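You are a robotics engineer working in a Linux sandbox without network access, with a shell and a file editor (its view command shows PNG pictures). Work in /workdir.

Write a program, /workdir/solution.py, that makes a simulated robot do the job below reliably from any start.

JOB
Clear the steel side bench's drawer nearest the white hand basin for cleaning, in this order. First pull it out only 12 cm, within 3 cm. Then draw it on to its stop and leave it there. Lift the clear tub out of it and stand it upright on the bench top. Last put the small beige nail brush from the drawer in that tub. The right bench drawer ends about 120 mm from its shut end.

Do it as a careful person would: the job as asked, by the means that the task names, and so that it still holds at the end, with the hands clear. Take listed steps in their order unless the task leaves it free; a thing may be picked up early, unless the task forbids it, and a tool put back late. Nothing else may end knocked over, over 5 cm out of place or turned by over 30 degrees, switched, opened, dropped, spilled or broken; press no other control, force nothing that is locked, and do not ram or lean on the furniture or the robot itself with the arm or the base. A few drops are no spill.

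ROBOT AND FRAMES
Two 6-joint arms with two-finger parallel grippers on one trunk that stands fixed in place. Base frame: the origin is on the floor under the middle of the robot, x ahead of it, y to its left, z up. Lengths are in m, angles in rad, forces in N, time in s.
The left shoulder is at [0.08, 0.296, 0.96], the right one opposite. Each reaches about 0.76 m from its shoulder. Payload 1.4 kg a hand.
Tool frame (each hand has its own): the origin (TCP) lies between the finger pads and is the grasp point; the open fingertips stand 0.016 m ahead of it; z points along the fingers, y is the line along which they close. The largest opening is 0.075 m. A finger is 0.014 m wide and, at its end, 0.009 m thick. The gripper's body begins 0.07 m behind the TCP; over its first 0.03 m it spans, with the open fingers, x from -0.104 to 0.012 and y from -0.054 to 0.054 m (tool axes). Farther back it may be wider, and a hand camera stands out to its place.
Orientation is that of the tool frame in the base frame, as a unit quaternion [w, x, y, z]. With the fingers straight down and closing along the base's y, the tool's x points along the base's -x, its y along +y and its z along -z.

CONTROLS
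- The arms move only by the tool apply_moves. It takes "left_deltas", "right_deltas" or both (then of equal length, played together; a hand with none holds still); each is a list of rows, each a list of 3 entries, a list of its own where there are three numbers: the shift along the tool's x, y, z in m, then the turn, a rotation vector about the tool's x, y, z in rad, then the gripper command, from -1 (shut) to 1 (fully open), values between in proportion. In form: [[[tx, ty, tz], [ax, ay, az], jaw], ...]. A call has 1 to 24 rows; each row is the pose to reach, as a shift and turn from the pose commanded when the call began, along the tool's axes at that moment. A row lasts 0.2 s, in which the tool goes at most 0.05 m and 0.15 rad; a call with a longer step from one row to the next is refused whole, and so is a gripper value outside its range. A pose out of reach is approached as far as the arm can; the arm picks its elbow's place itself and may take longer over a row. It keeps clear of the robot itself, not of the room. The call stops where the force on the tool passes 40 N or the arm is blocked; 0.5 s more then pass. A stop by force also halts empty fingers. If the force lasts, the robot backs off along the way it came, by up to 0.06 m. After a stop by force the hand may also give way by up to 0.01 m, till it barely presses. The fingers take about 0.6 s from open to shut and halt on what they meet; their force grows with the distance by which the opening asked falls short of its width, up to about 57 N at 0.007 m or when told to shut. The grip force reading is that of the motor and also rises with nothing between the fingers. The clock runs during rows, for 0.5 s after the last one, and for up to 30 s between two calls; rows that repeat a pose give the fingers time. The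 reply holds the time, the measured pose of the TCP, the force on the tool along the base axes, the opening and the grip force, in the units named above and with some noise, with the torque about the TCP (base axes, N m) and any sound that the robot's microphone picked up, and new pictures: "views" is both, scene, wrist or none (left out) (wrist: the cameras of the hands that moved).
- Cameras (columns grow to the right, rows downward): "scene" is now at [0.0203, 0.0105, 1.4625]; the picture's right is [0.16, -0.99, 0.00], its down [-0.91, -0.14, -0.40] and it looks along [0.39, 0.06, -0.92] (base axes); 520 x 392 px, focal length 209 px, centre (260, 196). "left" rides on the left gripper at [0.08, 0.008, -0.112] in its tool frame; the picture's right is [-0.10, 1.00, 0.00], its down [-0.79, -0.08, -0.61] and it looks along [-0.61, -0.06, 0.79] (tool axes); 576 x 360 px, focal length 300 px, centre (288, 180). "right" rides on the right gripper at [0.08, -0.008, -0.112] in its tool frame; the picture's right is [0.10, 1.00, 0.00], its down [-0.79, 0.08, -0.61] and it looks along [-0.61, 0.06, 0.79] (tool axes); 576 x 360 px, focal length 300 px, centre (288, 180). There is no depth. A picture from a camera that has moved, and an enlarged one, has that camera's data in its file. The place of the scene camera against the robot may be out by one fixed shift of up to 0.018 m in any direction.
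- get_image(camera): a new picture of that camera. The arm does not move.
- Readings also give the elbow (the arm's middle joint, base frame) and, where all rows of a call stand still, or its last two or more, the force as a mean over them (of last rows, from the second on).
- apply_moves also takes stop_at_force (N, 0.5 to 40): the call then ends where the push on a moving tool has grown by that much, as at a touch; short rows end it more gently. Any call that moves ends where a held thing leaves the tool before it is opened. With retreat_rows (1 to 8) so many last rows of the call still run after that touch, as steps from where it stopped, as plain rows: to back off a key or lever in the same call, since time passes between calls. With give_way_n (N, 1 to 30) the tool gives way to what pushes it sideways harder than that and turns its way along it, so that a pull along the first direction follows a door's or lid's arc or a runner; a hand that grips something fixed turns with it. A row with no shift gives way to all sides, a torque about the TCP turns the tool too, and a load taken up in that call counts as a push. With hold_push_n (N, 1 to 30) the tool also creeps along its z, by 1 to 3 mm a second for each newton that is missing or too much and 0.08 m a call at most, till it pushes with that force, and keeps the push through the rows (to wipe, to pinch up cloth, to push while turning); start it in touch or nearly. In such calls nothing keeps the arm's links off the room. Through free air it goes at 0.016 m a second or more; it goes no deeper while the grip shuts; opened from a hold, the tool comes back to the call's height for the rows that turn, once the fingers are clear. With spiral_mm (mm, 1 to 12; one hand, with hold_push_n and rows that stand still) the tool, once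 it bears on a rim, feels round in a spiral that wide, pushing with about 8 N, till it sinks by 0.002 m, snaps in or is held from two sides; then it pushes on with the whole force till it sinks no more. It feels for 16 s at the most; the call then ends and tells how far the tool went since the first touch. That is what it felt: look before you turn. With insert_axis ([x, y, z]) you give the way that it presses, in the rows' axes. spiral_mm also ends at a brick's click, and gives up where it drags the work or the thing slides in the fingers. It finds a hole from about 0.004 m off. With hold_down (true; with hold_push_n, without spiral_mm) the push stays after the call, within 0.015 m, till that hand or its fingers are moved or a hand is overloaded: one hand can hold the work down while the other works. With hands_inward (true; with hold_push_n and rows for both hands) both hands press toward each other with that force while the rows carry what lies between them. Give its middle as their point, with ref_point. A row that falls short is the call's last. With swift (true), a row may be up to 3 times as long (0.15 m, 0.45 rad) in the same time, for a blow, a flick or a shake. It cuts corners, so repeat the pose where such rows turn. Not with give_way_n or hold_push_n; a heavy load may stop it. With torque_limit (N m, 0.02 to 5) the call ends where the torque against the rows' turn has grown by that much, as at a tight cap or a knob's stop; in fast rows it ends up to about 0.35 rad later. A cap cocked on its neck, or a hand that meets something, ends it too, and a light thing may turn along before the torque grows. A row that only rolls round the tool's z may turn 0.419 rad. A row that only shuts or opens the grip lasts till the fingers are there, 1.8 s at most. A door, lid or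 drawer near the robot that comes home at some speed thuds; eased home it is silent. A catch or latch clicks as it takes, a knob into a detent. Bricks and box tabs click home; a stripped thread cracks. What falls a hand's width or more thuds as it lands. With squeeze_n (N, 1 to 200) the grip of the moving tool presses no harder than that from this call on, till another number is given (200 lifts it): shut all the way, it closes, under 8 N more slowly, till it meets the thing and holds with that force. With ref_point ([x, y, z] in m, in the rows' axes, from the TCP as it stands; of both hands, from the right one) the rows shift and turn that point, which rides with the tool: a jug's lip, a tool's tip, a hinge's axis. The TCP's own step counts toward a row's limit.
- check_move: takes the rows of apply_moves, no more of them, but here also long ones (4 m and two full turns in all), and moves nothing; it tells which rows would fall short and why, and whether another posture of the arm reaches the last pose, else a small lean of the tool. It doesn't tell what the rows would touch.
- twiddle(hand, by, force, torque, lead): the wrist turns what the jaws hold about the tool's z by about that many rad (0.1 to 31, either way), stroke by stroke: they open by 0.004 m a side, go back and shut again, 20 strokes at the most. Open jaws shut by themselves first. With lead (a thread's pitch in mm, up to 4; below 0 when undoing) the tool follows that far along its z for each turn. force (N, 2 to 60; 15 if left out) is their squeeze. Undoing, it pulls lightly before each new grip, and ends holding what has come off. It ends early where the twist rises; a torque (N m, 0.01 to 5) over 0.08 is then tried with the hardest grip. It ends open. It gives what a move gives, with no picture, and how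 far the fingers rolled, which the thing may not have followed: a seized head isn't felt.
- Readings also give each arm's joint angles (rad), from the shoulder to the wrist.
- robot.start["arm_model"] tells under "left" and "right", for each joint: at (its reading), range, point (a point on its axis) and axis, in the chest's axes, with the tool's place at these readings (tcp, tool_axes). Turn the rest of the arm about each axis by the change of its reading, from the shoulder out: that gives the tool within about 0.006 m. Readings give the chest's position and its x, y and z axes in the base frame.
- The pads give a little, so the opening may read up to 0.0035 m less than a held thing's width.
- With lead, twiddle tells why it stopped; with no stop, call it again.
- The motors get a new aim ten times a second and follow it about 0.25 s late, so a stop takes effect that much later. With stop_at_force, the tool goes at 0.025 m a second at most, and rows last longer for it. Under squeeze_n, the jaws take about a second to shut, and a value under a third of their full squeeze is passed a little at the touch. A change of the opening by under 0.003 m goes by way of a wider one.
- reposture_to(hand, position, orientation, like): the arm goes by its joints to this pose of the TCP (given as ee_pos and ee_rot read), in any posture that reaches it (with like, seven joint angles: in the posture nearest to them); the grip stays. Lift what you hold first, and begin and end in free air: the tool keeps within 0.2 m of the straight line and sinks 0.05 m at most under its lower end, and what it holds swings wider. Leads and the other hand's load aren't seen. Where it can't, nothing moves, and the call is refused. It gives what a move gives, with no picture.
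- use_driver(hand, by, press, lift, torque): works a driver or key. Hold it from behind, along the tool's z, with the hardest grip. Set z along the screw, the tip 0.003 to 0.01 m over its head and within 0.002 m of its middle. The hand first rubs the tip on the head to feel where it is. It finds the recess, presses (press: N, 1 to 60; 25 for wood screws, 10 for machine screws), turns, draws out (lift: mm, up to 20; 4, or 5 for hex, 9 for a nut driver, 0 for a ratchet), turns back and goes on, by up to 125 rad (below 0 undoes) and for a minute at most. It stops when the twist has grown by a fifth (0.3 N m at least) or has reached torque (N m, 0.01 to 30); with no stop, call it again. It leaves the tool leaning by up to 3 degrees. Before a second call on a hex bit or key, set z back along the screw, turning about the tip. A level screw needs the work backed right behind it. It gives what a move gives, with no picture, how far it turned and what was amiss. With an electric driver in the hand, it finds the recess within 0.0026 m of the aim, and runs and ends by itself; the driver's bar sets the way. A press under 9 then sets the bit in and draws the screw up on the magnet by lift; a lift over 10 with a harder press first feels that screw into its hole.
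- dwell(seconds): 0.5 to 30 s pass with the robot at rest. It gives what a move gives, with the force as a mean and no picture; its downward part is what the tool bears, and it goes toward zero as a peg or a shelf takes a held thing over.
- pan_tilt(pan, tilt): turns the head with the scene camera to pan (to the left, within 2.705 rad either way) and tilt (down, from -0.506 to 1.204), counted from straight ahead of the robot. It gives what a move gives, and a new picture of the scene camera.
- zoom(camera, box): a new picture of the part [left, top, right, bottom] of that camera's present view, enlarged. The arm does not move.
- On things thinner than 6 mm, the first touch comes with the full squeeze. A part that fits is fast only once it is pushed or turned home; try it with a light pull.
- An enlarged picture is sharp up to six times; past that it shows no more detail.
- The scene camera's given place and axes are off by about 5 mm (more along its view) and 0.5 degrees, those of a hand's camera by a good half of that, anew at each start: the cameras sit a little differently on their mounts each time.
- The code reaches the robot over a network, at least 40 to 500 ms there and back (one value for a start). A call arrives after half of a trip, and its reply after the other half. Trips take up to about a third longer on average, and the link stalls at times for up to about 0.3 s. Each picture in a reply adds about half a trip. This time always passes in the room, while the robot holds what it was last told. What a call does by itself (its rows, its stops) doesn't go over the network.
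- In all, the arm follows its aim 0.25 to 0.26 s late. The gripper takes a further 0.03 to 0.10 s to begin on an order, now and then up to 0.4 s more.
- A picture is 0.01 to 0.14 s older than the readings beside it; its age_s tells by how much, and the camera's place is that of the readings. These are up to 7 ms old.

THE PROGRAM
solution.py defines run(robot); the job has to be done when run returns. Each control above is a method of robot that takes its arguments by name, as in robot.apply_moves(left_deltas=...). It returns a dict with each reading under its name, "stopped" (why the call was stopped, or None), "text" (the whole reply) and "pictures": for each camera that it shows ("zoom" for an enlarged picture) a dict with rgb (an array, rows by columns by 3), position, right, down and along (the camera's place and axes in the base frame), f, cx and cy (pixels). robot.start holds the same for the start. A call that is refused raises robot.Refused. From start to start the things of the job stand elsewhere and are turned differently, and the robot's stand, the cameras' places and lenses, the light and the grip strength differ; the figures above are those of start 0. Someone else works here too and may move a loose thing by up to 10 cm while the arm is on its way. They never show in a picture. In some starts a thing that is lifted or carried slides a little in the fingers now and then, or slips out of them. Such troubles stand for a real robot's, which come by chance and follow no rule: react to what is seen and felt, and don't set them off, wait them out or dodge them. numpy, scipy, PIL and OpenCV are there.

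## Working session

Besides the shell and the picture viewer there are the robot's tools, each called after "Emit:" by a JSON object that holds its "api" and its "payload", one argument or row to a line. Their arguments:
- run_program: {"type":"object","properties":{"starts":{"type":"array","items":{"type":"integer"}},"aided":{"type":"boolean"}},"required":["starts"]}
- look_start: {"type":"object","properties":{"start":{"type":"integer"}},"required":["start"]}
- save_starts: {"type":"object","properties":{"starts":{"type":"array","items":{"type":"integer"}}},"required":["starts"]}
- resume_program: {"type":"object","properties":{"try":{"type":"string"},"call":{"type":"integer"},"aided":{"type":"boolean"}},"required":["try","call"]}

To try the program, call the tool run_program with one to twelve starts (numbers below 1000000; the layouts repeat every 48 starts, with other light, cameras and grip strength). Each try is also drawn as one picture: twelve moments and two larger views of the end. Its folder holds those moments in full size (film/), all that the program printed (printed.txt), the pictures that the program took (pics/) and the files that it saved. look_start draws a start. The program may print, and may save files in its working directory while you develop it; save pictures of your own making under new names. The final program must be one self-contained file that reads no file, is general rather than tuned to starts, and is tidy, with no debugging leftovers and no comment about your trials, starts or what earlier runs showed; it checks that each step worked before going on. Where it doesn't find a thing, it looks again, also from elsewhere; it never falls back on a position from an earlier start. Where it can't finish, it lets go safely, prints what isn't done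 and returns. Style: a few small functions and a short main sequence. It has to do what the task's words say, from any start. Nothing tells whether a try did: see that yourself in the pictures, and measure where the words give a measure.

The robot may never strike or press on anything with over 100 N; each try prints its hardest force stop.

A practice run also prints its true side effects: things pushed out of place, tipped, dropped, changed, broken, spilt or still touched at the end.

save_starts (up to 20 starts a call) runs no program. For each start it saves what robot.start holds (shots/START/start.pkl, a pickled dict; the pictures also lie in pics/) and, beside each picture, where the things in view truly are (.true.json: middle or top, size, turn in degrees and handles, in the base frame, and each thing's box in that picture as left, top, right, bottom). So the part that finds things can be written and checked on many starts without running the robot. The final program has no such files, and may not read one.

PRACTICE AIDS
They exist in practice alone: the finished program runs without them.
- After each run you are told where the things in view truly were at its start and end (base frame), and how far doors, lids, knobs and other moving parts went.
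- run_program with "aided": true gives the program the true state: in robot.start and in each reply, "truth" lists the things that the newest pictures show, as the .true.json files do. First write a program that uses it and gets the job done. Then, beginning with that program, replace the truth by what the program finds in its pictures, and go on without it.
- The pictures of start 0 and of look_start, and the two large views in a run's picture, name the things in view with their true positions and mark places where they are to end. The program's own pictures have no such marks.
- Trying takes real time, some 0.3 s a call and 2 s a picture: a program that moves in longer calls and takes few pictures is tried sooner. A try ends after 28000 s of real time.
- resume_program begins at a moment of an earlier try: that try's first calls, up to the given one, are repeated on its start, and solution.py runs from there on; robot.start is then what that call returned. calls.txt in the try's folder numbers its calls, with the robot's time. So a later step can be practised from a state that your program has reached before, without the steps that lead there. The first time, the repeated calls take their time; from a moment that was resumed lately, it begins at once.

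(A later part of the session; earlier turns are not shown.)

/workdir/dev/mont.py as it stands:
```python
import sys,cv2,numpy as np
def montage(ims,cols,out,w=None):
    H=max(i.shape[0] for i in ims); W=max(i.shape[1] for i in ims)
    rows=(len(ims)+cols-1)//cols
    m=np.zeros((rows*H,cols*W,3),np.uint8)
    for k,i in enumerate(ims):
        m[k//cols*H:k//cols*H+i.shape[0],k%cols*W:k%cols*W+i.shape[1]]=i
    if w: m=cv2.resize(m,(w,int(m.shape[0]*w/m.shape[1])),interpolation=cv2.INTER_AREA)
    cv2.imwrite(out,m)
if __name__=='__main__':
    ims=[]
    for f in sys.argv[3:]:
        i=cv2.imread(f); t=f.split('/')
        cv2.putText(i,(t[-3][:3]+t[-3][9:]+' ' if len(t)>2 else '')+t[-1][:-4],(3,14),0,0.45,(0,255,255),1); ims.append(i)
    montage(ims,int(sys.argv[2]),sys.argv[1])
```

```bash
cd /workdir; cat src/e_plan.py src/f_steps.py
```

```text
# ---------------------------------------------------------------- choosing the grasps

DOWNWARD = np.diag([-1.0, 1.0, -1.0])
HANDLE_OPENING, TUB_OPENING, BRUSH_OPENING, RELEASE_OPENING = 0.04, 0.055, 0.06, 0.05
RIM = outline(TUB, TUB_CORNER, 4)[0]
BRUSH_CORE = stack(np.linspace(-0.032, 0.032, 5), 0, BRUSH_HEIGHT / 2)

Plan = namedtuple("Plan", "cost arm values")


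def pointing(yaw, tilt, lean=0.0):
    """Tool axes with the fingers down, tilted toward the heading yaw and leant across it."""
    return about(UP, yaw) @ about(U, lean) @ about(V, -tilt) @ DOWNWARD


def standing(u, v, z, yaw):
    return Pose(stack(u, v, z), about(UP, yaw))


def hover(grasp):
    return grasp.back(0.06) + 0.05 * UP


def raised(pose):
    return pose + np.maximum(TOP + 0.07 - pose.place[..., 2:], 0) * UP


def way_cost(arm, first, last, count, balls, wish=0.02, **changes):
    return arm.cost(first.line(last, np.linspace(0, 1, count)), balls, wish, **changes).max(0)


def best_of(arms, cost, ranges, count=2000):
    """The arm and the parameters that cost least."""
    found = [(arm, *search(lambda *values: cost(arm, *values), ranges, count)) for arm in arms]
    return min((Plan(least, arm, values) for arm, least, values in found), key=lambda plan: plan.cost)


def safe(plan, what):
    require(plan.cost < 12, f"there is no safe way to {what}")
    return plan.arm, plan.values


def plan_pull(arms, first, last):
    """The arm, and its grasp on the shut drawer's handle, for a pull between two travels."""
    def grasp(pitch, yaw, along):
        axes = about(U, np.pi / 2 - pitch) @ about(V, yaw) @ DOWNWARD
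        return Pose(stack(along, 0, HANDLE), axes).back(0.006)

    def cost(arm, pitch, yaw, along):
        held, balls = grasp(pitch, yaw, along), hand_balls(HANDLE_OPENING)[2:]
        start, end = held + -first * V, held + -(last + 0.015) * V
        return (way_cost(arm, start.back(0.1), start, 3, balls, out=first) + arm.cost(start.back(0.1), balls, out=first)
                + way_cost(arm, end, end.back(0.035), 2, balls, out=last)
                + (pitch - 0.44) ** 2 + yaw ** 2 + 10 * np.abs(along) + 0.5 * (arm.side == "left"))

    arm, values = safe(best_of(arms, cost, [(0.2, 0.8), (-0.7, 0.7), (-0.022, 0.022)], 800), "pull the drawer")
    return arm, grasp(*values)


def plan_survey(arm, point):
    """A pose from which the hand's camera looks down on a point, past the fingers."""
    def pose(heading, tilt, distance):
        return Pose(point, pointing(arm.bearing(point) + heading, tilt)) @ Pose(stack(0.35 * distance - 0.08, 0, 0.112 - distance))

    def cost(heading, tilt, distance):
        return (arm.cost(pose(heading, tilt, distance), hand_balls(0.075), 0.06)
                + heading ** 2 + (tilt - 0.2) ** 2 + 3 * np.abs(distance - 0.33))

    return pose(*search(cost, [(-0.8, 0.8), (-0.2, 0.9), (0.25, 0.5)], 400)[1])


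def wall_grasp(wall, tilt, depth):
    """A pinch on the middle of a wall, in the tub's frame: four headings, each with a left and a right wall."""
    quarter, side = np.floor(wall) % 4, np.where(wall < 4, 1, -1)
    across = np.where(quarter % 2, TUB[0], TUB[1]) - FLANGE / 2
    along = depth * (np.tan(tilt) - 1 / np.tan(tilt + 0.585)) / 2
    return Pose(axes=about(UP, quarter * np.pi / 2)) @ Pose(stack(along, side * across, TUB_HEIGHT - depth), pointing(0.0, tilt))


def tub_way(tub, held, goal, tip):
    """The tub's poses on its way: clear of the bench top's edge, up, over its goal, and down on one edge of its foot."""
    reach = tub.points(RIM)[..., 1]
    shift = np.maximum(FACE - TRAVEL + 0.035 - reach.min(-1), 0) - np.maximum(reach.max(-1) - EDGE + 0.025, 0)
    free = tub + stack(0, shift * (tub.place[..., 2] < WALL), 0.014)
    down = goal @ Pose(stack(0, 0, 0.06 * np.abs(np.sin(tip))), turn(-stack(tip) * held.axes[..., 1]))
    lift = np.where(goal.place[..., 2] < WALL, 0.02, 0.045)
    return free, free + stack(0, 0, goal.place[..., 2] + lift - free.place[..., 2]), down + stack(0, 0, lift), down


def carry_cost(arm, tub, grip, goal, tip):
    """The cost of taking the tub with this grip, carrying it to a goal and letting it go there."""
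    held, opened, shut = wall_grasp(*grip), hand_balls(TUB_OPENING), hand_balls(FLANGE)
    free, high, over, down = tub_way(tub, held, goal, tip)
    rims = high.line(over, np.linspace(0.4, 1, 3)).points(RIM)
    rims[-1], rims[..., 2] = goal.points(RIM), goal.place[..., 2:] + TUB_HEIGHT
    return (way_cost(arm, hover(tub @ held), tub @ held, 3, opened, tub=tub)
            + np.maximum(arm.cost(free @ held, shut), way_cost(arm, high @ held, over @ held, 4, shut))
            + way_cost(arm, down @ held, hover(down @ held), 3, opened, tub=goal)
            + shortfall(arm.room.gap(rims).min((0, -1)), 0.045) + 40 * (0.035 - grip[2]) + 5 * tip ** 2)


def plan_tub(arms, tub, brush):
    """The arm, its grasp and the tub's way: to the bench top or, where that is too far, first along the drawer."""
    grips = [(0, 7.999), (0, 1.1), (0.014, 0.035)]
    on_top = [(-0.25, 0.03), (0.07, 0.25), (-1.2, 1.2), (-0.3, 0.45)]

    def goal(arm, wall, u, v, heading):
        return standing(u, v, TOP, arm.bearing(stack(u, v, TOP)) + heading - np.floor(wall) * np.pi / 2)

    def direct(arm, start, *values):
        grip, (u, v, heading, tip) = values[:3], values[3:]
        nearest = np.min([other.distance(stack(u, v, TOP)) for other in arms], 0)
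        return (carry_cost(arm, start, grip, goal(arm, grip[0], u, v, heading), tip)
                + shortfall(v - 0.045, 0.09) + 4 * (nearest - 0.6))

    def later(arm, u, v, heading, side, *values):
        spot = standing(u, v, FLOOR, arm.bearing(stack(u, v, FLOOR)) + heading)
        spare = beyond_flange(spot.inverse().points(brush.points(BRUSH_CORE))).min(-1)
        walls = arm.room.gap((spot + TUB_HEIGHT * UP).points(RIM)).min(-1)
        return direct(arm, spot, 4.0 * (side > 0), *values) + shortfall(spare, 0.025) + shortfall(walls, 0.025)

    best = best_of(arms, lambda arm, *values: direct(arm, tub, *values), grips + on_top, 3000)
    if best.cost > 2 and brush and tub.place[2] < WALL:
        second = best_of(arms, later, [(-0.09, 0.09), (-0.22, -0.07), (-1, 1), (-1, 1)] + grips[1:] + on_top, 3000)
        u, v, heading = second.values[:3]

        def spot(quarter):
            return standing(u, v, FLOOR, second.arm.bearing(stack(u, v, FLOOR)) + heading + np.floor(quarter) * np.pi / 2)

        first = best_of(arms, lambda arm, *values: carry_cost(arm, tub, values[:3], spot(values[3]), 0 * values[3]), grips + [(0, 3.999)])
        if max(first.cost, second.cost) + 0.7 < best.cost:
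            arm, values = safe(first, "move the tub")
            return arm, wall_grasp(*values[:3]), spot(values[3]), 0.0
    arm, values = safe(best, "move the tub")
    return arm, wall_grasp(*values[:3]), goal(arm, values[0], *values[3:6]), values[6]


def brush_balls(held):
    """Balls that fill the brush, in the frame of the tool that holds it so."""
    return np.c_[held.inverse().points(BRUSH_CORE), np.full(len(BRUSH_CORE), 0.019)]


def plan_release(arm, load, tub):
    """The plan, with a pose in the tub's frame, that holds the brush lowest over the tub's floor."""
    balls = np.r_[hand_balls(RELEASE_OPENING), load]

    def pose(yaw, tilt, lean, x, y, z):
        axes = pointing(yaw, tilt, lean)
        return Pose(stack(x, y, z) - axes @ load[:, :3].mean(0), axes)

    def cost(arm, *values):
        local = pose(*values)
        brush = local.points(load[:, :3])
        return (way_cost(arm, tub @ local, tub @ local + 0.08 * UP, 4, balls, tub=tub)
                + shortfall(-beyond_flange(brush).max(-1) - FLANGE - 0.015, 0.025)
                + shortfall(brush[..., 2].min(-1) - 0.019, 0.012) + 25 * (values[5] - 0.03) + 0.3 * values[2] ** 2)

    ranges = [(-np.pi, np.pi), (-0.3, 1.5), (-0.6, 0.6), (-0.04, 0.04), (-0.04, 0.04), (0.025, 0.13)]
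    plan = best_of([arm], cost, ranges, 3000)
    return plan._replace(values=pose(*plan.values))


def plan_brush(arms, brush, tub):
    """The arm, and its grasp across the brush in the brush's frame; for a far tub it takes the brush by its end."""
    def grasp(side, skew, tilt, lean, along, height):
        return standing(0, 0, 0, np.pi * (side > 0)) @ Pose(stack(along, 0, height + 0.015 * np.abs(lean)), pointing(skew, tilt, lean))

    def cost(arm, side, skew, tilt, lean, along, height):
        held, balls = brush @ grasp(side, skew, tilt, lean, along, height), hand_balls(BRUSH_OPENING)
        end = np.clip(0.3 * (arm.distance(tub.place) - 0.6), 0, 0.025)
        return (way_cost(arm, hover(held), held, 4, balls) + way_cost(arm, hover(held), raised(hover(held)), 3, balls)
                + 8 * skew ** 2 + 0.3 * tilt ** 2 + 3 * lean ** 2 + 600 * (along - end) ** 2 + 40 * (height - 0.022))

    ranges = [(-1, 1), (-0.3, 0.3), (-0.6, 1.0), (-0.5, 0.5), (-0.033, 0.033), (0.022, 0.032)]
    plans = [best_of([arm], cost, ranges, 3000) for arm in arms]
    totals = [plan.cost + plan_release(plan.arm, brush_balls(grasp(*plan.values)), tub).cost for plan in plans]
    arm, values = safe(plans[np.argmin(totals)], "take the brush")
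    return arm, grasp(*values)


# ---------------------------------------------------------------- the job

Thing = namedtuple("Thing", "name finder symmetry")
THE_TUB, THE_BRUSH = Thing("the tub", tub_in, np.pi / 2), Thing("the brush", brush_in, np.pi)
SEEN, ATTEMPTS = 0.33, 8


class Worker:
    """The robot at the bench, with what it knows of the room."""

    MIDDLES = {FLOOR: np.array([0, -0.14, 0.74]), TOP: np.array([-0.1, 0.2, 0.88])}

    def __init__(self, robot):
        self.robot, self.head = robot, Head(robot)
        self.room = Room(self.head.find_bench())
        self.arms = [Arm(robot, side, self.room) for side in ("left", "right")]

    def rest(self, but=None):
        for arm in self.arms:
            if arm is not but:
                arm.rest()

    def let_go(self):
        for arm in self.arms:
            for _ in range(3 if arm.busy else 0):
                with suppress(Failed, self.robot.Refused):
                    arm.let_go()
                    break

    def overview(self, floor):
        return self.head.look(self.room, self.arms, self.MIDDLES[floor], 0.36 if floor < WALL else 0.5)

    def survey(self, arm, point):
        self.rest(but=arm)
        arm.opening = 0.075
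        arm.travel(plan_survey(arm, point))
        return arm.look()

    def find(self, thing):
        """The thing's pose in the drawer or on the bench top, seen by the head or else from a hand, or None."""
        self.rest()
        for arm in (None, *self.arms):
            found = [thing.finder(self.survey(arm, middle) if arm else self.overview(floor), floor)
                     for floor, middle in self.MIDDLES.items()]
            score, pose = max(found, key=lambda entry: entry[0])
            if score > SEEN:
                return pose
        return None

    def check_unmoved(self, thing, pose, arm):
        """Makes sure that neither the hand's camera nor the head now sees the thing elsewhere."""
        floor = pose.place[2]
        score, new = max(thing.finder(arm.look(), floor), thing.finder(self.overview(floor), floor), key=lambda entry: entry[0])
        require(score < SEEN or followed(thing, pose, new)[1] < 0.025, f"{thing.name} was moved")

    def approach(self, thing, pose, opening, plan):
        """Has a close look at a thing and puts the open fingers round it. Returns its pose and the plan."""
        for _ in range(3):
            arm, grasp, *way = plan(pose)
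            score, new = thing.finder(self.survey(arm, pose.place + 0.04 * UP), pose.place[2])
            pose, moved = followed(thing, pose, new if score > SEEN else pose)
            if moved < 0.01:
                break
        require(moved < 0.02, f"{thing.name} did not stay in its place")
        arm.opening = opening
        arm.travel(hover(pose @ grasp))
        self.check_unmoved(thing, pose, arm)
        arm.move(hover(pose @ grasp), within=0.004)
        arm.move(pose @ grasp, within=0.004)
        return pose, arm, *way


def followed(thing, old, new):
    """The new pose, turned as little from the old one as the thing's symmetry allows, and how far apart they are."""
    shift, twist = old.offset(new)
    yaw = wrap(twist[2], thing.symmetry)
    return old.moved(shift, yaw * UP), norm(shift) + 0.06 * abs(yaw)


def pull_drawer(worker, goal):
    """True if the drawer stands at this travel; otherwise pulls it there."""
    room = worker.room
    worker.rest()
    if room.out > 0:
        shown, out = drawer_in(worker.overview(FLOOR))
        if shown > 25:
            room.out = min(out, TRAVEL)
    if abs(room.out - goal) < (0.008 if goal == TRAVEL else 0.02):
        return True
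    arm, grasp = plan_pull(worker.arms, room.out, goal)
    handle = grasp + -room.out * V
    arm.opening = HANDLE_OPENING
    arm.travel(handle.back(0.1))
    arm.look()
    arm.move(handle.back(0.05))
    arm.look()
    arm.move(handle.back(0.04), within=0.003)
    arm.move(handle)
    arm.take(0.005, 0.017, "the handle")
    shut = arm.pose + room.out * V
    room.out = goal
    arm.move(shut + -goal * V, within=None if goal == TRAVEL else 0.005)
    for _ in range(12 if goal == TRAVEL else 0):
        before = arm.pose
        arm.move(before + -0.007 * V)
        if (before.place - arm.pose.place) @ V < 0.003:
            break
    require(arm.width > 0.005, "the handle slipped from the fingers")
    arm.release(HANDLE_OPENING)
    arm.move(arm.pose.back(0.035))
    return False


def stand_tub(worker):
    """True if the tub stands on the bench top; otherwise carries it there, or a stage toward it."""
    room = worker.room
    room.tub = tub = worker.find(THE_TUB)
    require(tub, "the tub was not found upright")
    if tub.place[2] > WALL and tub.place[1] > 0.06:
        return True
    room.tub, brush = None, None
    if tub.place[2] < WALL:
        brush = worker.find(THE_BRUSH)
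        worker.rest()
        room.clutter = Clutter(worker.overview(TOP))
    tub, arm, goal, tip = worker.approach(THE_TUB, tub, TUB_OPENING, lambda pose: plan_tub(worker.arms, pose, brush))
    arm.take(0.001, 0.025, "the tub")
    held = tub.inverse() @ arm.pose
    free, high, over, down = (pose @ held for pose in tub_way(tub, held, goal, tip))
    arm.lift(sag=0.03)
    arm.move(free)
    arm.move(high, 0.02, within=0.015)
    arm.move(over, 0.02, within=0.01)
    arm.settle(down)
    arm.release(TUB_OPENING)
    room.tub = goal
    arm.move(hover(arm.pose))
    return False


def put_brush(worker):
    """True if the brush lies in the tub on the bench top; otherwise puts it there."""
    if not stand_tub(worker):
        return False
    tub, brush = worker.room.tub, worker.find(THE_BRUSH)
    require(brush, "the brush was not found")
    if brush.place[2] > WALL and beyond_flange((tub.inverse() @ brush).place) < -FLANGE:
        return True
    brush, arm = worker.approach(THE_BRUSH, brush, BRUSH_OPENING, lambda pose: plan_brush(worker.arms, pose, tub))
    arm.take(0.025, 0.045, "the brush")
    arm.load = brush_balls(brush.inverse() @ arm.pose)
    release = tub @ safe(plan_release(arm, arm.load, tub), "put the brush in the tub")[1]
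    arm.lift()
    arm.move(hover(arm.pose))
    arm.move(raised(arm.pose), 0.02)
    arm.travel(release + 0.08 * UP)
    worker.check_unmoved(THE_TUB, tub, arm)
    arm.move(release + 0.08 * UP, within=0.004)
    arm.move(release, within=0.008)
    arm.release(RELEASE_OPENING)
    arm.move(arm.pose + 0.09 * UP)
    return False


def until_done(worker, what, step, *arguments):
    """Repeats a step until it sees its work done, letting go safely after each mishap."""
    for _ in range(ATTEMPTS):
        try:
            if step(worker, *arguments):
                return
        except (Failed, worker.robot.Refused) as mishap:
            print(f"Trouble while trying to {what}: {mishap}")
            worker.let_go()
    with suppress(Failed, worker.robot.Refused):
        worker.rest()
    raise Failed(f"could not {what}, nor do what comes after")


def run(robot):
    try:
        worker = Worker(robot)
        until_done(worker, "pull the drawer out 12 cm", pull_drawer, FIRST_PULL)
        until_done(worker, "draw the drawer to its stop", pull_drawer, TRAVEL)
        until_done(worker, "stand the tub on the bench top", stand_tub)
        until_done(worker, "put the brush in the tub", put_brush)
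        until_done(worker, "leave the drawer at its stop", pull_drawer, TRAVEL)
        print("Done.")
    except (Failed, robot.Refused) as reason:
        print("Not done:", reason)
```

```bash
cd /workdir; cat dev/build.sh; cat dev/debug*.py 2>/dev/null | head -120; cat dev/src.py; cat dev/t5.py; cat dev/d.sh; ls dev runs | head -120
```

```text
#!/bin/bash
cd /workdir
if [ "$1" = final ]; then cat src/[a-f]_*.py > solution.py; else cat src/[a-f]_*.py dev/debug.py > solution.py; fi
python3 -m py_compile solution.py && wc -l solution.py


# ================================================================ debug add-on
import pickle, time, traceback, sys
np.set_printoptions(precision=3, suppress=True, linewidth=170)
LOG, TRUTH, STATE = [], {}, {}
BR = np.column_stack([unit(np.array([1., -1, 0])), unit(np.array([1., 1, 0])), UP])
def note(*a): print('%5.0f' % STATE.get('t', 0), *a, file=open('detail.txt', 'a'))
def yaw_of(p): return np.degrees(np.arctan2(p.axes[1, 0], p.axes[0, 0]))
def true_pose(name):
    t = TRUTH.get(name)
    if t is None or 'O' not in STATE: return None
    p = (np.array(t['centre']) - STATE['O']) @ BR; p[2] = t['foot_top_z'][0]
    return Pose(p, about(UP, np.radians(t['yaw'] + 45)))
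def caller():
    f = sys._getframe(2); names = []
    while f:
        if f.f_code.co_name not in ('call', 'wrapped', 'run', '_run', '<lambda>', '_play', '<module>', 'until_done', '_glide', '<listcomp>', 'best_of', '_grip') and f.f_code.co_filename == caller.__code__.co_filename: names.append(f.f_code.co_name)
        f = f.f_back
    return '.'.join(names[::-1])
class Spy:
    def __init__(s, robot): s.robot, s.start, s.Refused, s.n = robot, robot.start, robot.Refused, 0; s.take('start', robot.start)
    def take(s, name, r):
        STATE['t'] = r.get('t', STATE.get('t', 0))
        for t in r.get('truth', []) or []:
            TRUTH[t['name']] = t
            if t['name'] == 'right bench drawer' and 'O' not in STATE:
                STATE['O'] = (np.array(t['handles'][0]) + t['now'] * BR[:, 1]) * [1, 1, 0]
        LOG.append((name, r))
    def __getattr__(s, name):
        def call(**kw):
            r = getattr(s.robot, name)(**kw); s.n += 1; who = caller(); s.take(who, r)
            if name == 'apply_moves':
                side = [k for k in kw if k.endswith('deltas')][0][:-7]
                STATE['last'] = '#%d %s %s rows %d f %s w %.4f g %.0f %s' % (s.n, who, side[0], len(kw[side + '_deltas']), np.round(np.array(r[side + '_wrist_force']) @ BR).astype(int), r[side + '_width'], r[side + '_gripper_force'], r['stopped'] or '')
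                for l in r['text'].split('\n'):
                    if not l.startswith(('t:', 'left', 'right', 'chest', 'head', 'truth')): note('TEXT', l[:200])
            return r
        return call
def after(owner, name, fn):
    old = getattr(owner, name) if owner else globals()[name]
    def wrapped(*a, **k):
        r = old(*a, **k); fn(r, *a); return r
    setattr(owner, name, wrapped) if owner else globals().__setitem__(name, wrapped)
def show_find(name):
    def fn(r, view, floor, *a):
        t = true_pose(name)
        e = '' if t is None else 'err %s %.0f tilt %s' % (np.round(1000 * (r[1].place - t.place)), wrap(yaw_of(r[1]) - yaw_of(t), 180), TRUTH[name].get('tilt'))
        note('  find', name, 'head' if view.place[2] > 1.4 else 'hand', floor, '%.2f' % r[0], r[1].place, '%.0f' % yaw_of(r[1]), e)
    return fn
after(None, 'tub_in', show_find('clear tub')); after(None, 'brush_in', show_find('nail brush'))
THE_TUB, THE_BRUSH = THE_TUB._replace(finder=tub_in), THE_BRUSH._replace(finder=brush_in)
after(None, 'drawer_in', lambda r, *a: note('  drawer', np.round(r, 3), TRUTH.get('right bench drawer', {}).get('now')))
def show_reg(r, c, view, *a):
    note('  reg %.0f' % r, np.round(np.degrees(c.error[:-3]), 1), np.round(1000 * c.error[-3:]))
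    LOG[-1][1]['view'] = (view.place, view.axes, view)
after(Correction, 'register', show_reg)
def show_bench(r, *a):
    STATE['bench'] = r
    if 'O' in STATE: note('  bench err', np.round(1000 * (r.place - STATE['O']) @ BR), np.round(yaw_of(r) + 45, 2), 'base', (-STATE['O'] @ BR)[:2])
after(Head, 'find_bench', show_bench)
def held_note(a):
    if a.opening > 0 or a.width < 0.012: return ''
    n = 'nail brush' if a.width > 0.027 else 'clear tub'; t = TRUTH.get(n)
    if not t or 'O' not in STATE: return ''
    c = (np.array(t['centre']) - STATE['O']) @ BR
    return '| in hand %s foot %.3f tilt %s' % (np.round(1000 * (c - a.pose.place) @ a.pose.axes).astype(int), t['foot_top_z'][0], t['tilt'])
after(Arm, '_play', lambda r, a, *k: note(STATE['last'], 'at', a.pose.place, 'lag', np.round(1000 * (a.aim.place - a.reading.place)).astype(int), '%.0f' % np.degrees(norm(a.aim.offset(a.reading)[1])), held_note(a)))
_search = search
def search(cost, ranges, count=2000):
    t = time.time(); r = _search(cost, ranges, count); who = caller().split('.')[-1]
    if who != 'travel' or r[0] > 3: note('  search', who, '%.1f' % r[0], np.round(r[1], 3).tolist())
    return r
_Failed = Failed.__init__
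def _failed(s, *a): _Failed(s, *a); note('FAILED', *a)
Failed.__init__ = _failed
_run = run
def run(robot):
    try:
        _run(Spy(robot))
    except Exception:
        print(traceback.format_exc()[-700:])
    if TRUTH:
        t, b = true_pose('clear tub'), true_pose('nail brush')
        if t and b: print('END out', TRUTH['right bench drawer']['now'], 'tub', t.place, TRUTH['clear tub']['tilt'], 'brush', b.place - t.place)
    for n, r in LOG:
        if 'view' in r: r['view'] = r['view'][:2] + (r['view'][2].seen,)
    b = STATE.get('bench', Pose())
    pickle.dump(LOG + [('bench', {'bench': (b.place, b.axes)})], open('log.pkl', 'wb'))
import os; os.environ['OPENBLAS_NUM_THREADS']='1'
import sys,pickle,json,time,glob; sys.path.insert(0,'/workdir/dev')
exec(''.join(open(f).read() for f in sorted(glob.glob('/workdir/src/[a-f]_*.py'))))
import common as C
from mont import montage
class Fake:
    def __init__(s,start): s.start=start
def true_pose(T,name,O):
    t=T[name]; p=(np.array(t['centre'])-O)@C.BR; p[2]=t['foot_top_z'][0]
    return Pose(p,about(UP,np.radians(t['yaw']+45)))
def yaw_of(p): return np.degrees(np.arctan2(p.axes[1,0],p.axes[0,0]))
def perr(f,t): return '%.2f(%.0f,%.0f,%.0f)'%(f[0],*(1000*(f[1].place[:2]-t.place[:2])),wrap(yaw_of(f[1])-yaw_of(t),180))
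exec(open('/workdir/dev/src.py').read())
_best=best_of
def best_of(arms,cost,ranges,count=2000):
    t=time.time(); found=[(*search(lambda *v:cost(arm,*v),ranges,count),arm) for arm in arms]
    least,values,arm=min(found,key=lambda e:e[0])
    print('   ',sys._getframe(1).f_code.co_name[5:],arm.side[0],np.round([f[0] for f in found],1),np.round(values,3).tolist(),'%.0fs'%(time.time()-t))
    return Plan(least,arm,values)
def safe(plan,what): return plan.arm,plan.values
def margins(arm,pose,balls,**ch):
    joints,spare,_=arm.chain.inverse(pose); play=np.minimum(joints-arm.chain.limits[:,0],arm.chain.limits[:,1]-joints)
    c,r=arm.balls(pose,balls); g=arm.room.gap(c,**ch)-r
    return 'gap %.0f(b%d) spare %.0f play %.2f(j%d)'%(1000*g.min(),g.argmin(),1000*spare,play.min(),play.argmin())
def show_tub(arm,tub,held,goal,tip):
    free,high,over,down=tub_way(tub,held,goal,tip); o=hand_balls(TUB_OPENING)
    print('       pick',margins(arm,tub@held,o,tub=tub),'| high',margins(arm,high@held,o),'| down',margins(arm,down@held,o,tub=goal),'| up',margins(arm,hover(down@held),o,tub=goal),'| rim %.0f'%(1000*arm.room.gap((goal+0.1*UP).points(RIM)).min()))
def clutter_of(s):
    run='runs/014_start%d'%(s if s in (0,1,2,3,19,26) else 3); L=C.load(run)
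    return Clutter(logged([r for n,r in L if 'view' in r and n.startswith('move_tub')][0]))
def logged(r):
    v=View(list(r['pictures'].values())[0]); v.place,v.axes,v.seen=r['view']; return v
if __name__=='__main__':
  for run in sorted(glob.glob('runs/007*')+glob.glob('runs/014_start[01]')):
    s=C.snum(run)
    if len(sys.argv)>1 and str(s) not in sys.argv[1:]: continue
    L=C.load(run); O=C.origin(s); bench=Pose(O,C.BR)
    room=Room(bench); robot=Fake(L[0][1]); arms=[Arm(robot,x,room) for x in ('left','right')]; room.out=0.36
    T=[C.tr(r) for n,r in L if 'nail brush' in C.tr(r) and 'clear tub' in C.tr(r) and C.tr(r)['right bench drawer']['now']>0.35][0]
    tub=true_pose(T,'clear tub',O); brush=true_pose(T,'nail brush',O); room.clutter=clutter_of(s)
    print(s,np.round((-O@C.BR)[:2],2),tub.place[:2],round(yaw_of(tub)),brush.place[:2],round(yaw_of(brush)))
    for _ in range(3):
        arm,held,goal,tip=plan_tub(arms,tub,brush); show_tub(arm,tub,held,goal,tip); tub=goal
        if tub.place[2]>WALL: break
    room.tub=goal
    arm,held=plan_brush(arms,brush,goal); print('       ',margins(arm,brush@held,hand_balls(BRUSH_OPENING))); arm.load=np.c_[held.inverse().points(BRUSH_CORE),np.full(5,0.019)]
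    rel=plan_release(arm,goal); print('       ',margins(arm,goal@rel,hand_balls(RELEASE_OPENING)))
#!/bin/bash
# d.sh run [from-pattern]
sed -n "/${2:-.}/,\$p" /workdir/runs/$1/detail.txt | cut -c1-200 | sed 's/pull_drawer/P/; s/stand_tub/T/; s/put_brush/B/; s/approach/a/; s/  */ /g; s/\[ /[/g; s/ rows / /; s/ g 0 / /'
dev:
ba.pkl
ba.py
ba2.py
ba3.py
ba4.py
ba5.py
build.sh
common.py
d.sh
debug.py
e1.py
e2.py
e3.py
e4.py
e5.py
g.py
g2.py
lib0.py
lib1.py
lm.py
mont.py
reach.py
src.py
summ.py
t1.py
t10.py
t11.py
t12.py
t13.py
t2.py
t3.py
t4.py
t5.py
t6.py
t7.py
t8.py
t9.py
tips.py
tr.py
views.pkl
vp.py
wv.py

runs:
002_start1
005_start0
006_start0
006_start1
007_start14
007_start19
007_start2
007_start20
007_start21
007_start26
007_start3
007_start36
007_start4
007_start42
007_start44
007_start5
008_start26
009_start14
009_start21
009_start26
009_start7
010_start14
011_start14
012_start14
013_start14
014_start0
014_start1
014_start19
014_start2
014_start26
014_start3
015_start44
016_start0
016_start19
016_start3
016_start44
```

```bash
cd /workdir; cat dev/common.py; dev/d.sh 016_start44 | grep -E 'search|FAILED|find' | cut -c1-150 | head -70; ls shots | wc -l; ls shots | tr '\n' ' '
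```

```text
import sys; sys.path.insert(0,'/workdir/dev')
exec(open('/workdir/dev/lib0.py').read()+open('/workdir/dev/lib1.py').read())
import cv2,glob,json
from mont import montage
np.set_printoptions(precision=3,suppress=True,linewidth=160)
U=unit([1,-1,0]); V=unit([1,1,0]); BR=np.column_stack([U,V,UP])
def load(run): return pickle.load(open(run+'/log.pkl','rb'))
def get(L,n,i=0): return [r for m,r in L if m==n][i]
def tr(r): return {t['name']:t for t in r.get('truth',[])}
def origin(start):
    t=json.load(open(f'/workdir/shots/{start%48}/pics/000_scene.true.json'))['things']
    h=np.array([x for x in t if x['name']=='right bench drawer'][0]['handles'][0]); h[2]=0
    return h
def snum(run): return int(run.rstrip('/').split('start')[-1].split('_')[0])
def rect(pic,O,A,B,ar,br,S=1000,grid=0.02,gamma=0.8):
    a,b=np.meshgrid(np.arange(*ar,1/S),np.arange(br[1],br[0],-1/S))
    uv=project(pic,O+a[...,None]*A+b[...,None]*B).astype(np.float32)
    im=cv2.remap(pic['rgb'][:,:,::-1],uv[...,0],uv[...,1],cv2.INTER_CUBIC)
    im=(255*(im/255.)**gamma).astype(np.uint8)
    if grid:
        ga=np.arange(np.ceil(ar[0]/grid),ar[1]/grid)*grid; gb=np.arange(np.ceil(br[0]/grid),br[1]/grid)*grid
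        for x in ga:
            for y in gb: cv2.circle(im,(int(round((x-ar[0])*S)),int(round((br[1]-y)*S))),1,(0,0,255),-1)
        for x in ga[::2]: cv2.putText(im,'%d'%round(x*100),(int((x-ar[0])*S)-8,12),0,0.4,(0,255,255))
        for y in gb[::2]: cv2.putText(im,'%d'%round(y*100),(2,int((br[1]-y)*S)+4),0,0.4,(0,255,255))
    return im
 4 search travel 4.2 [0.694, -0.682, -0.468, 0.556, -0.661, 0.054]
 22 search plan_pull 2997.5 [0.52, -0.7, -0.022]
 22 search plan_pull 0.6 [0.358, -0.567, -0.022]
 53 search plan_pull 5352.6 [0.8, -0.7, -0.022]
 53 search plan_pull 0.0 [0.442, -0.079, 0.0]
 94 find clear tub head 0.682 0.64 [0.043 -0.183 0.682] 21 err [-3. 0. 1.] 1 tilt 0
 94 find clear tub head 0.86 0.23 [0.282 0.014 0.86 ] 120 err [236. 197. 179.] -80 tilt 0
 94 find nail brush head 0.682 0.49 [-0.135 -0.163 0.682] 141 err [-1. -0. 1.] 0 tilt 0
 94 find nail brush head 0.86 0.08 [0.252 -0.006 0.86 ] 132 err [386. 157. 179.] -9 tilt 0
 94 search plan_tub 3508.9 [0.379, 1.1, 0.014, -0.084, 0.07, 0.411, 0.32]
 94 search plan_tub 27.5 [0.157, 1.1, 0.015, -0.106, 0.07, 0.656, 0.322]
 94 search plan_tub 127.8 [-0.09, -0.085, -0.572, 0.443, 1.1, 0.014, -0.22, 0.088, -0.016, 0.023]
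 94 search plan_tub 6.6 [0.031, -0.164, -0.753, 0.358, 0.933, 0.016, -0.09, 0.07, -0.367, 0.45]
 94 search plan_tub 4588.1 [0.0, 1.1, 0.014, 0.536]
 94 search plan_tub 28.2 [4.362, 0.553, 0.014, 0.0]
 94 FAILED there is no safe way to move the tub
 94 find clear tub head 0.682 0.64 [0.043 -0.183 0.682] 21 err [-3. 0. 1.] 1 tilt 0
 94 find clear tub head 0.86 0.22 [0.276 0.01 0.86 ] 120 err [230. 193. 179.] -80 tilt 0
 94 find nail brush head 0.682 0.49 [-0.135 -0.163 0.682] 141 err [-1. -0. 1.] 0 tilt 0
 94 find nail brush head 0.86 0.03 [0.208 0. 0.86 ] 114 err [342. 163. 179.] -27 tilt 0
 94 search plan_tub 3499.0 [0.0, 1.1, 0.014, -0.085, 0.07, 0.602, 0.425]
 94 search plan_tub 24.4 [0.24, 1.1, 0.014, -0.11, 0.07, 0.633, 0.339]
 94 search plan_tub 126.0 [-0.09, -0.074, -0.563, 0.98, 1.1, 0.014, -0.22, 0.081, -0.066, 0.033]
 94 search plan_tub 5.9 [0.015, -0.159, -0.716, 0.98, 0.94, 0.015, -0.098, 0.07, -0.463, 0.45]
 94 search plan_tub 3905.5 [0.245, 1.1, 0.014, 0.605]
 94 search plan_tub 26.6 [4.551, 0.546, 0.014, 0.121]
 94 FAILED there is no safe way to move the tub
 94 find clear tub head 0.682 0.64 [0.043 -0.183 0.682] 21 err [-3. 0. 1.] 1 tilt 0
 94 find clear tub head 0.86 0.23 [0.28 0.014 0.86 ] 120 err [234. 197. 179.] -80 tilt 0
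 94 find nail brush head 0.682 0.49 [-0.135 -0.163 0.682] 141 err [-1. -0. 1.] 0 tilt 0
 94 find nail brush head 0.86 0.05 [0.22 0.008 0.86 ] 123 err [354. 171. 179.] -18 tilt 0
 94 search plan_tub 3500.6 [0.509, 1.1, 0.014, -0.081, 0.075, 0.619, 0.446]
 94 search plan_tub 25.5 [0.563, 1.1, 0.014, -0.062, 0.07, 0.546, 0.4]
 94 search plan_tub 165.2 [-0.09, -0.09, -0.586, 0.987, 1.1, 0.022, -0.181, 0.103, 0.05, 0.193]
 94 search plan_tub 6.0 [0.015, -0.152, -0.847, 0.947, 0.966, 0.014, -0.081, 0.07, -0.35, 0.45]
 94 search plan_tub 4192.1 [0.0, 1.1, 0.014, 0.143]
 94 search plan_tub 28.0 [4.743, 0.552, 0.014, 0.016]
 94 FAILED there is no safe way to move the tub
 94 find clear tub head 0.682 0.64 [0.043 -0.183 0.682] 21 err [-3. 0. 1.] 1 tilt 0
 94 find clear tub head 0.86 0.23 [0.28 0.014 0.86 ] 120 err [234. 197. 179.] -80 tilt 0
 94 find nail brush head 0.682 0.49 [-0.135 -0.161 0.682] 135 err [-1. 2. 1.] -6 tilt 0
 94 find nail brush head 0.86 0.08 [0.26 0. 0.86] 129 err [394. 163. 179.] -12 tilt 0
 94 search plan_tub 3513.5 [0.594, 1.1, 0.014, -0.076, 0.109, 0.441, 0.45]
 94 search plan_tub 24.0 [0.496, 1.1, 0.014, -0.045, 0.072, 0.338, 0.446]
 94 search plan_tub 128.7 [-0.09, -0.078, -0.565, 0.594, 1.1, 0.014, -0.208, 0.137, 0.399, 0.362]
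 94 search plan_tub 6.5 [0.01, -0.119, -0.345, 0.741, 1.017, 0.014, -0.082, 0.07, -0.429, 0.441]
 94 search plan_tub 3544.2 [0.0, 1.1, 0.014, 0.405]
 94 search plan_tub 15.6 [0.93, 1.1, 0.022, 0.111]
 94 FAILED there is no safe way to move the tub
 94 find clear tub head 0.682 0.64 [0.043 -0.183 0.682] 21 err [-3. 0. 1.] 1 tilt 0
 94 find clear tub head 0.86 0.23 [0.28 0.014 0.86 ] 120 err [234. 197. 179.] -80 tilt 0
 94 find nail brush head 0.682 0.49 [-0.135 -0.163 0.682] 141 err [-1. -0. 1.] 0 tilt 0
 94 find nail brush head 0.86 0.07 [0.256 -0.006 0.86 ] 126 err [390. 157. 179.] -15 tilt 0
 94 search plan_tub 3502.8 [0.312, 1.1, 0.014, -0.093, 0.081, 0.712, 0.439]
 94 search plan_tub 24.0 [0.285, 1.1, 0.014, -0.058, 0.07, 0.239, 0.419]
 94 search plan_tub 125.6 [-0.09, -0.077, -0.551, 0.296, 1.1, 0.014, -0.192, 0.077, -0.125, 0.1]
 94 search plan_tub 10.1 [0.028, -0.083, 0.417, -0.276, 1.1, 0.017, -0.059, 0.07, 0.292, 0.45]
 94 search plan_tub 7175.5 [0.0, 1.1, 0.014, 0.136]
 94 search plan_tub 4.9 [0.986, 1.1, 0.014, 0.732]
 94 search plan_survey 0.0 [-0.022, 0.387, 0.331]
 242 find clear tub hand 0.682 0.63 [0.041 -0.183 0.682] 21 err [-5. 0. 1.] 1 tilt 0
 248 find clear tub hand 0.682 0.36 [0.037 -0.187 0.682] 21 err [-9. -4. 1.] 1 tilt 0
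 248 find clear tub head 0.682 0.19 [-0.099 -0.115 0.682] 0 err [-145. 68. 1.] -20 tilt 0
 282 #82 T.find.rest.rest.travel r 19 f [1 3 2] w 0.0552 at [-0.084 -0.532 1.088] lag [-3 -2 -3] 1 
 282 find clear tub head 0.682 0.64 [0.037 -0.077 0.682] 75 err [-2. -1. 1.] 1 tilt 0
 282 find clear tub head 0.86 0.23 [0.278 0.012 0.86 ] 120 err [239. 88. 179.] 46 tilt 0
 282 find nail brush head 0.682 0.49 [-0.135 -0.163 0.682] 141 err [-1. -0. 1.] 0 tilt 0
 282 find nail brush head 0.86 0.10 [0.246 -0.014 0.86 ] 141 err [380. 149. 179.] 0 tilt 0
 282 search plan_tub 3341.1 [7.954, 1.1, 0.014, -0.205, 0.106, 0.067, 0.13]
 282 search plan_tub 6.9 [0.204, 1.034, 0.014, -0.049, 0.074, 0.255, 0.45]
48
0 1 10 11 12 13 14 15 16 17 18 19 2 20 21 22 23 24 25 26 27 28 29 3 30 31 32 33 34 35 36 37 38 39 4 40 41 42 43 44 45 46 47 5 6 7 8 9 
```

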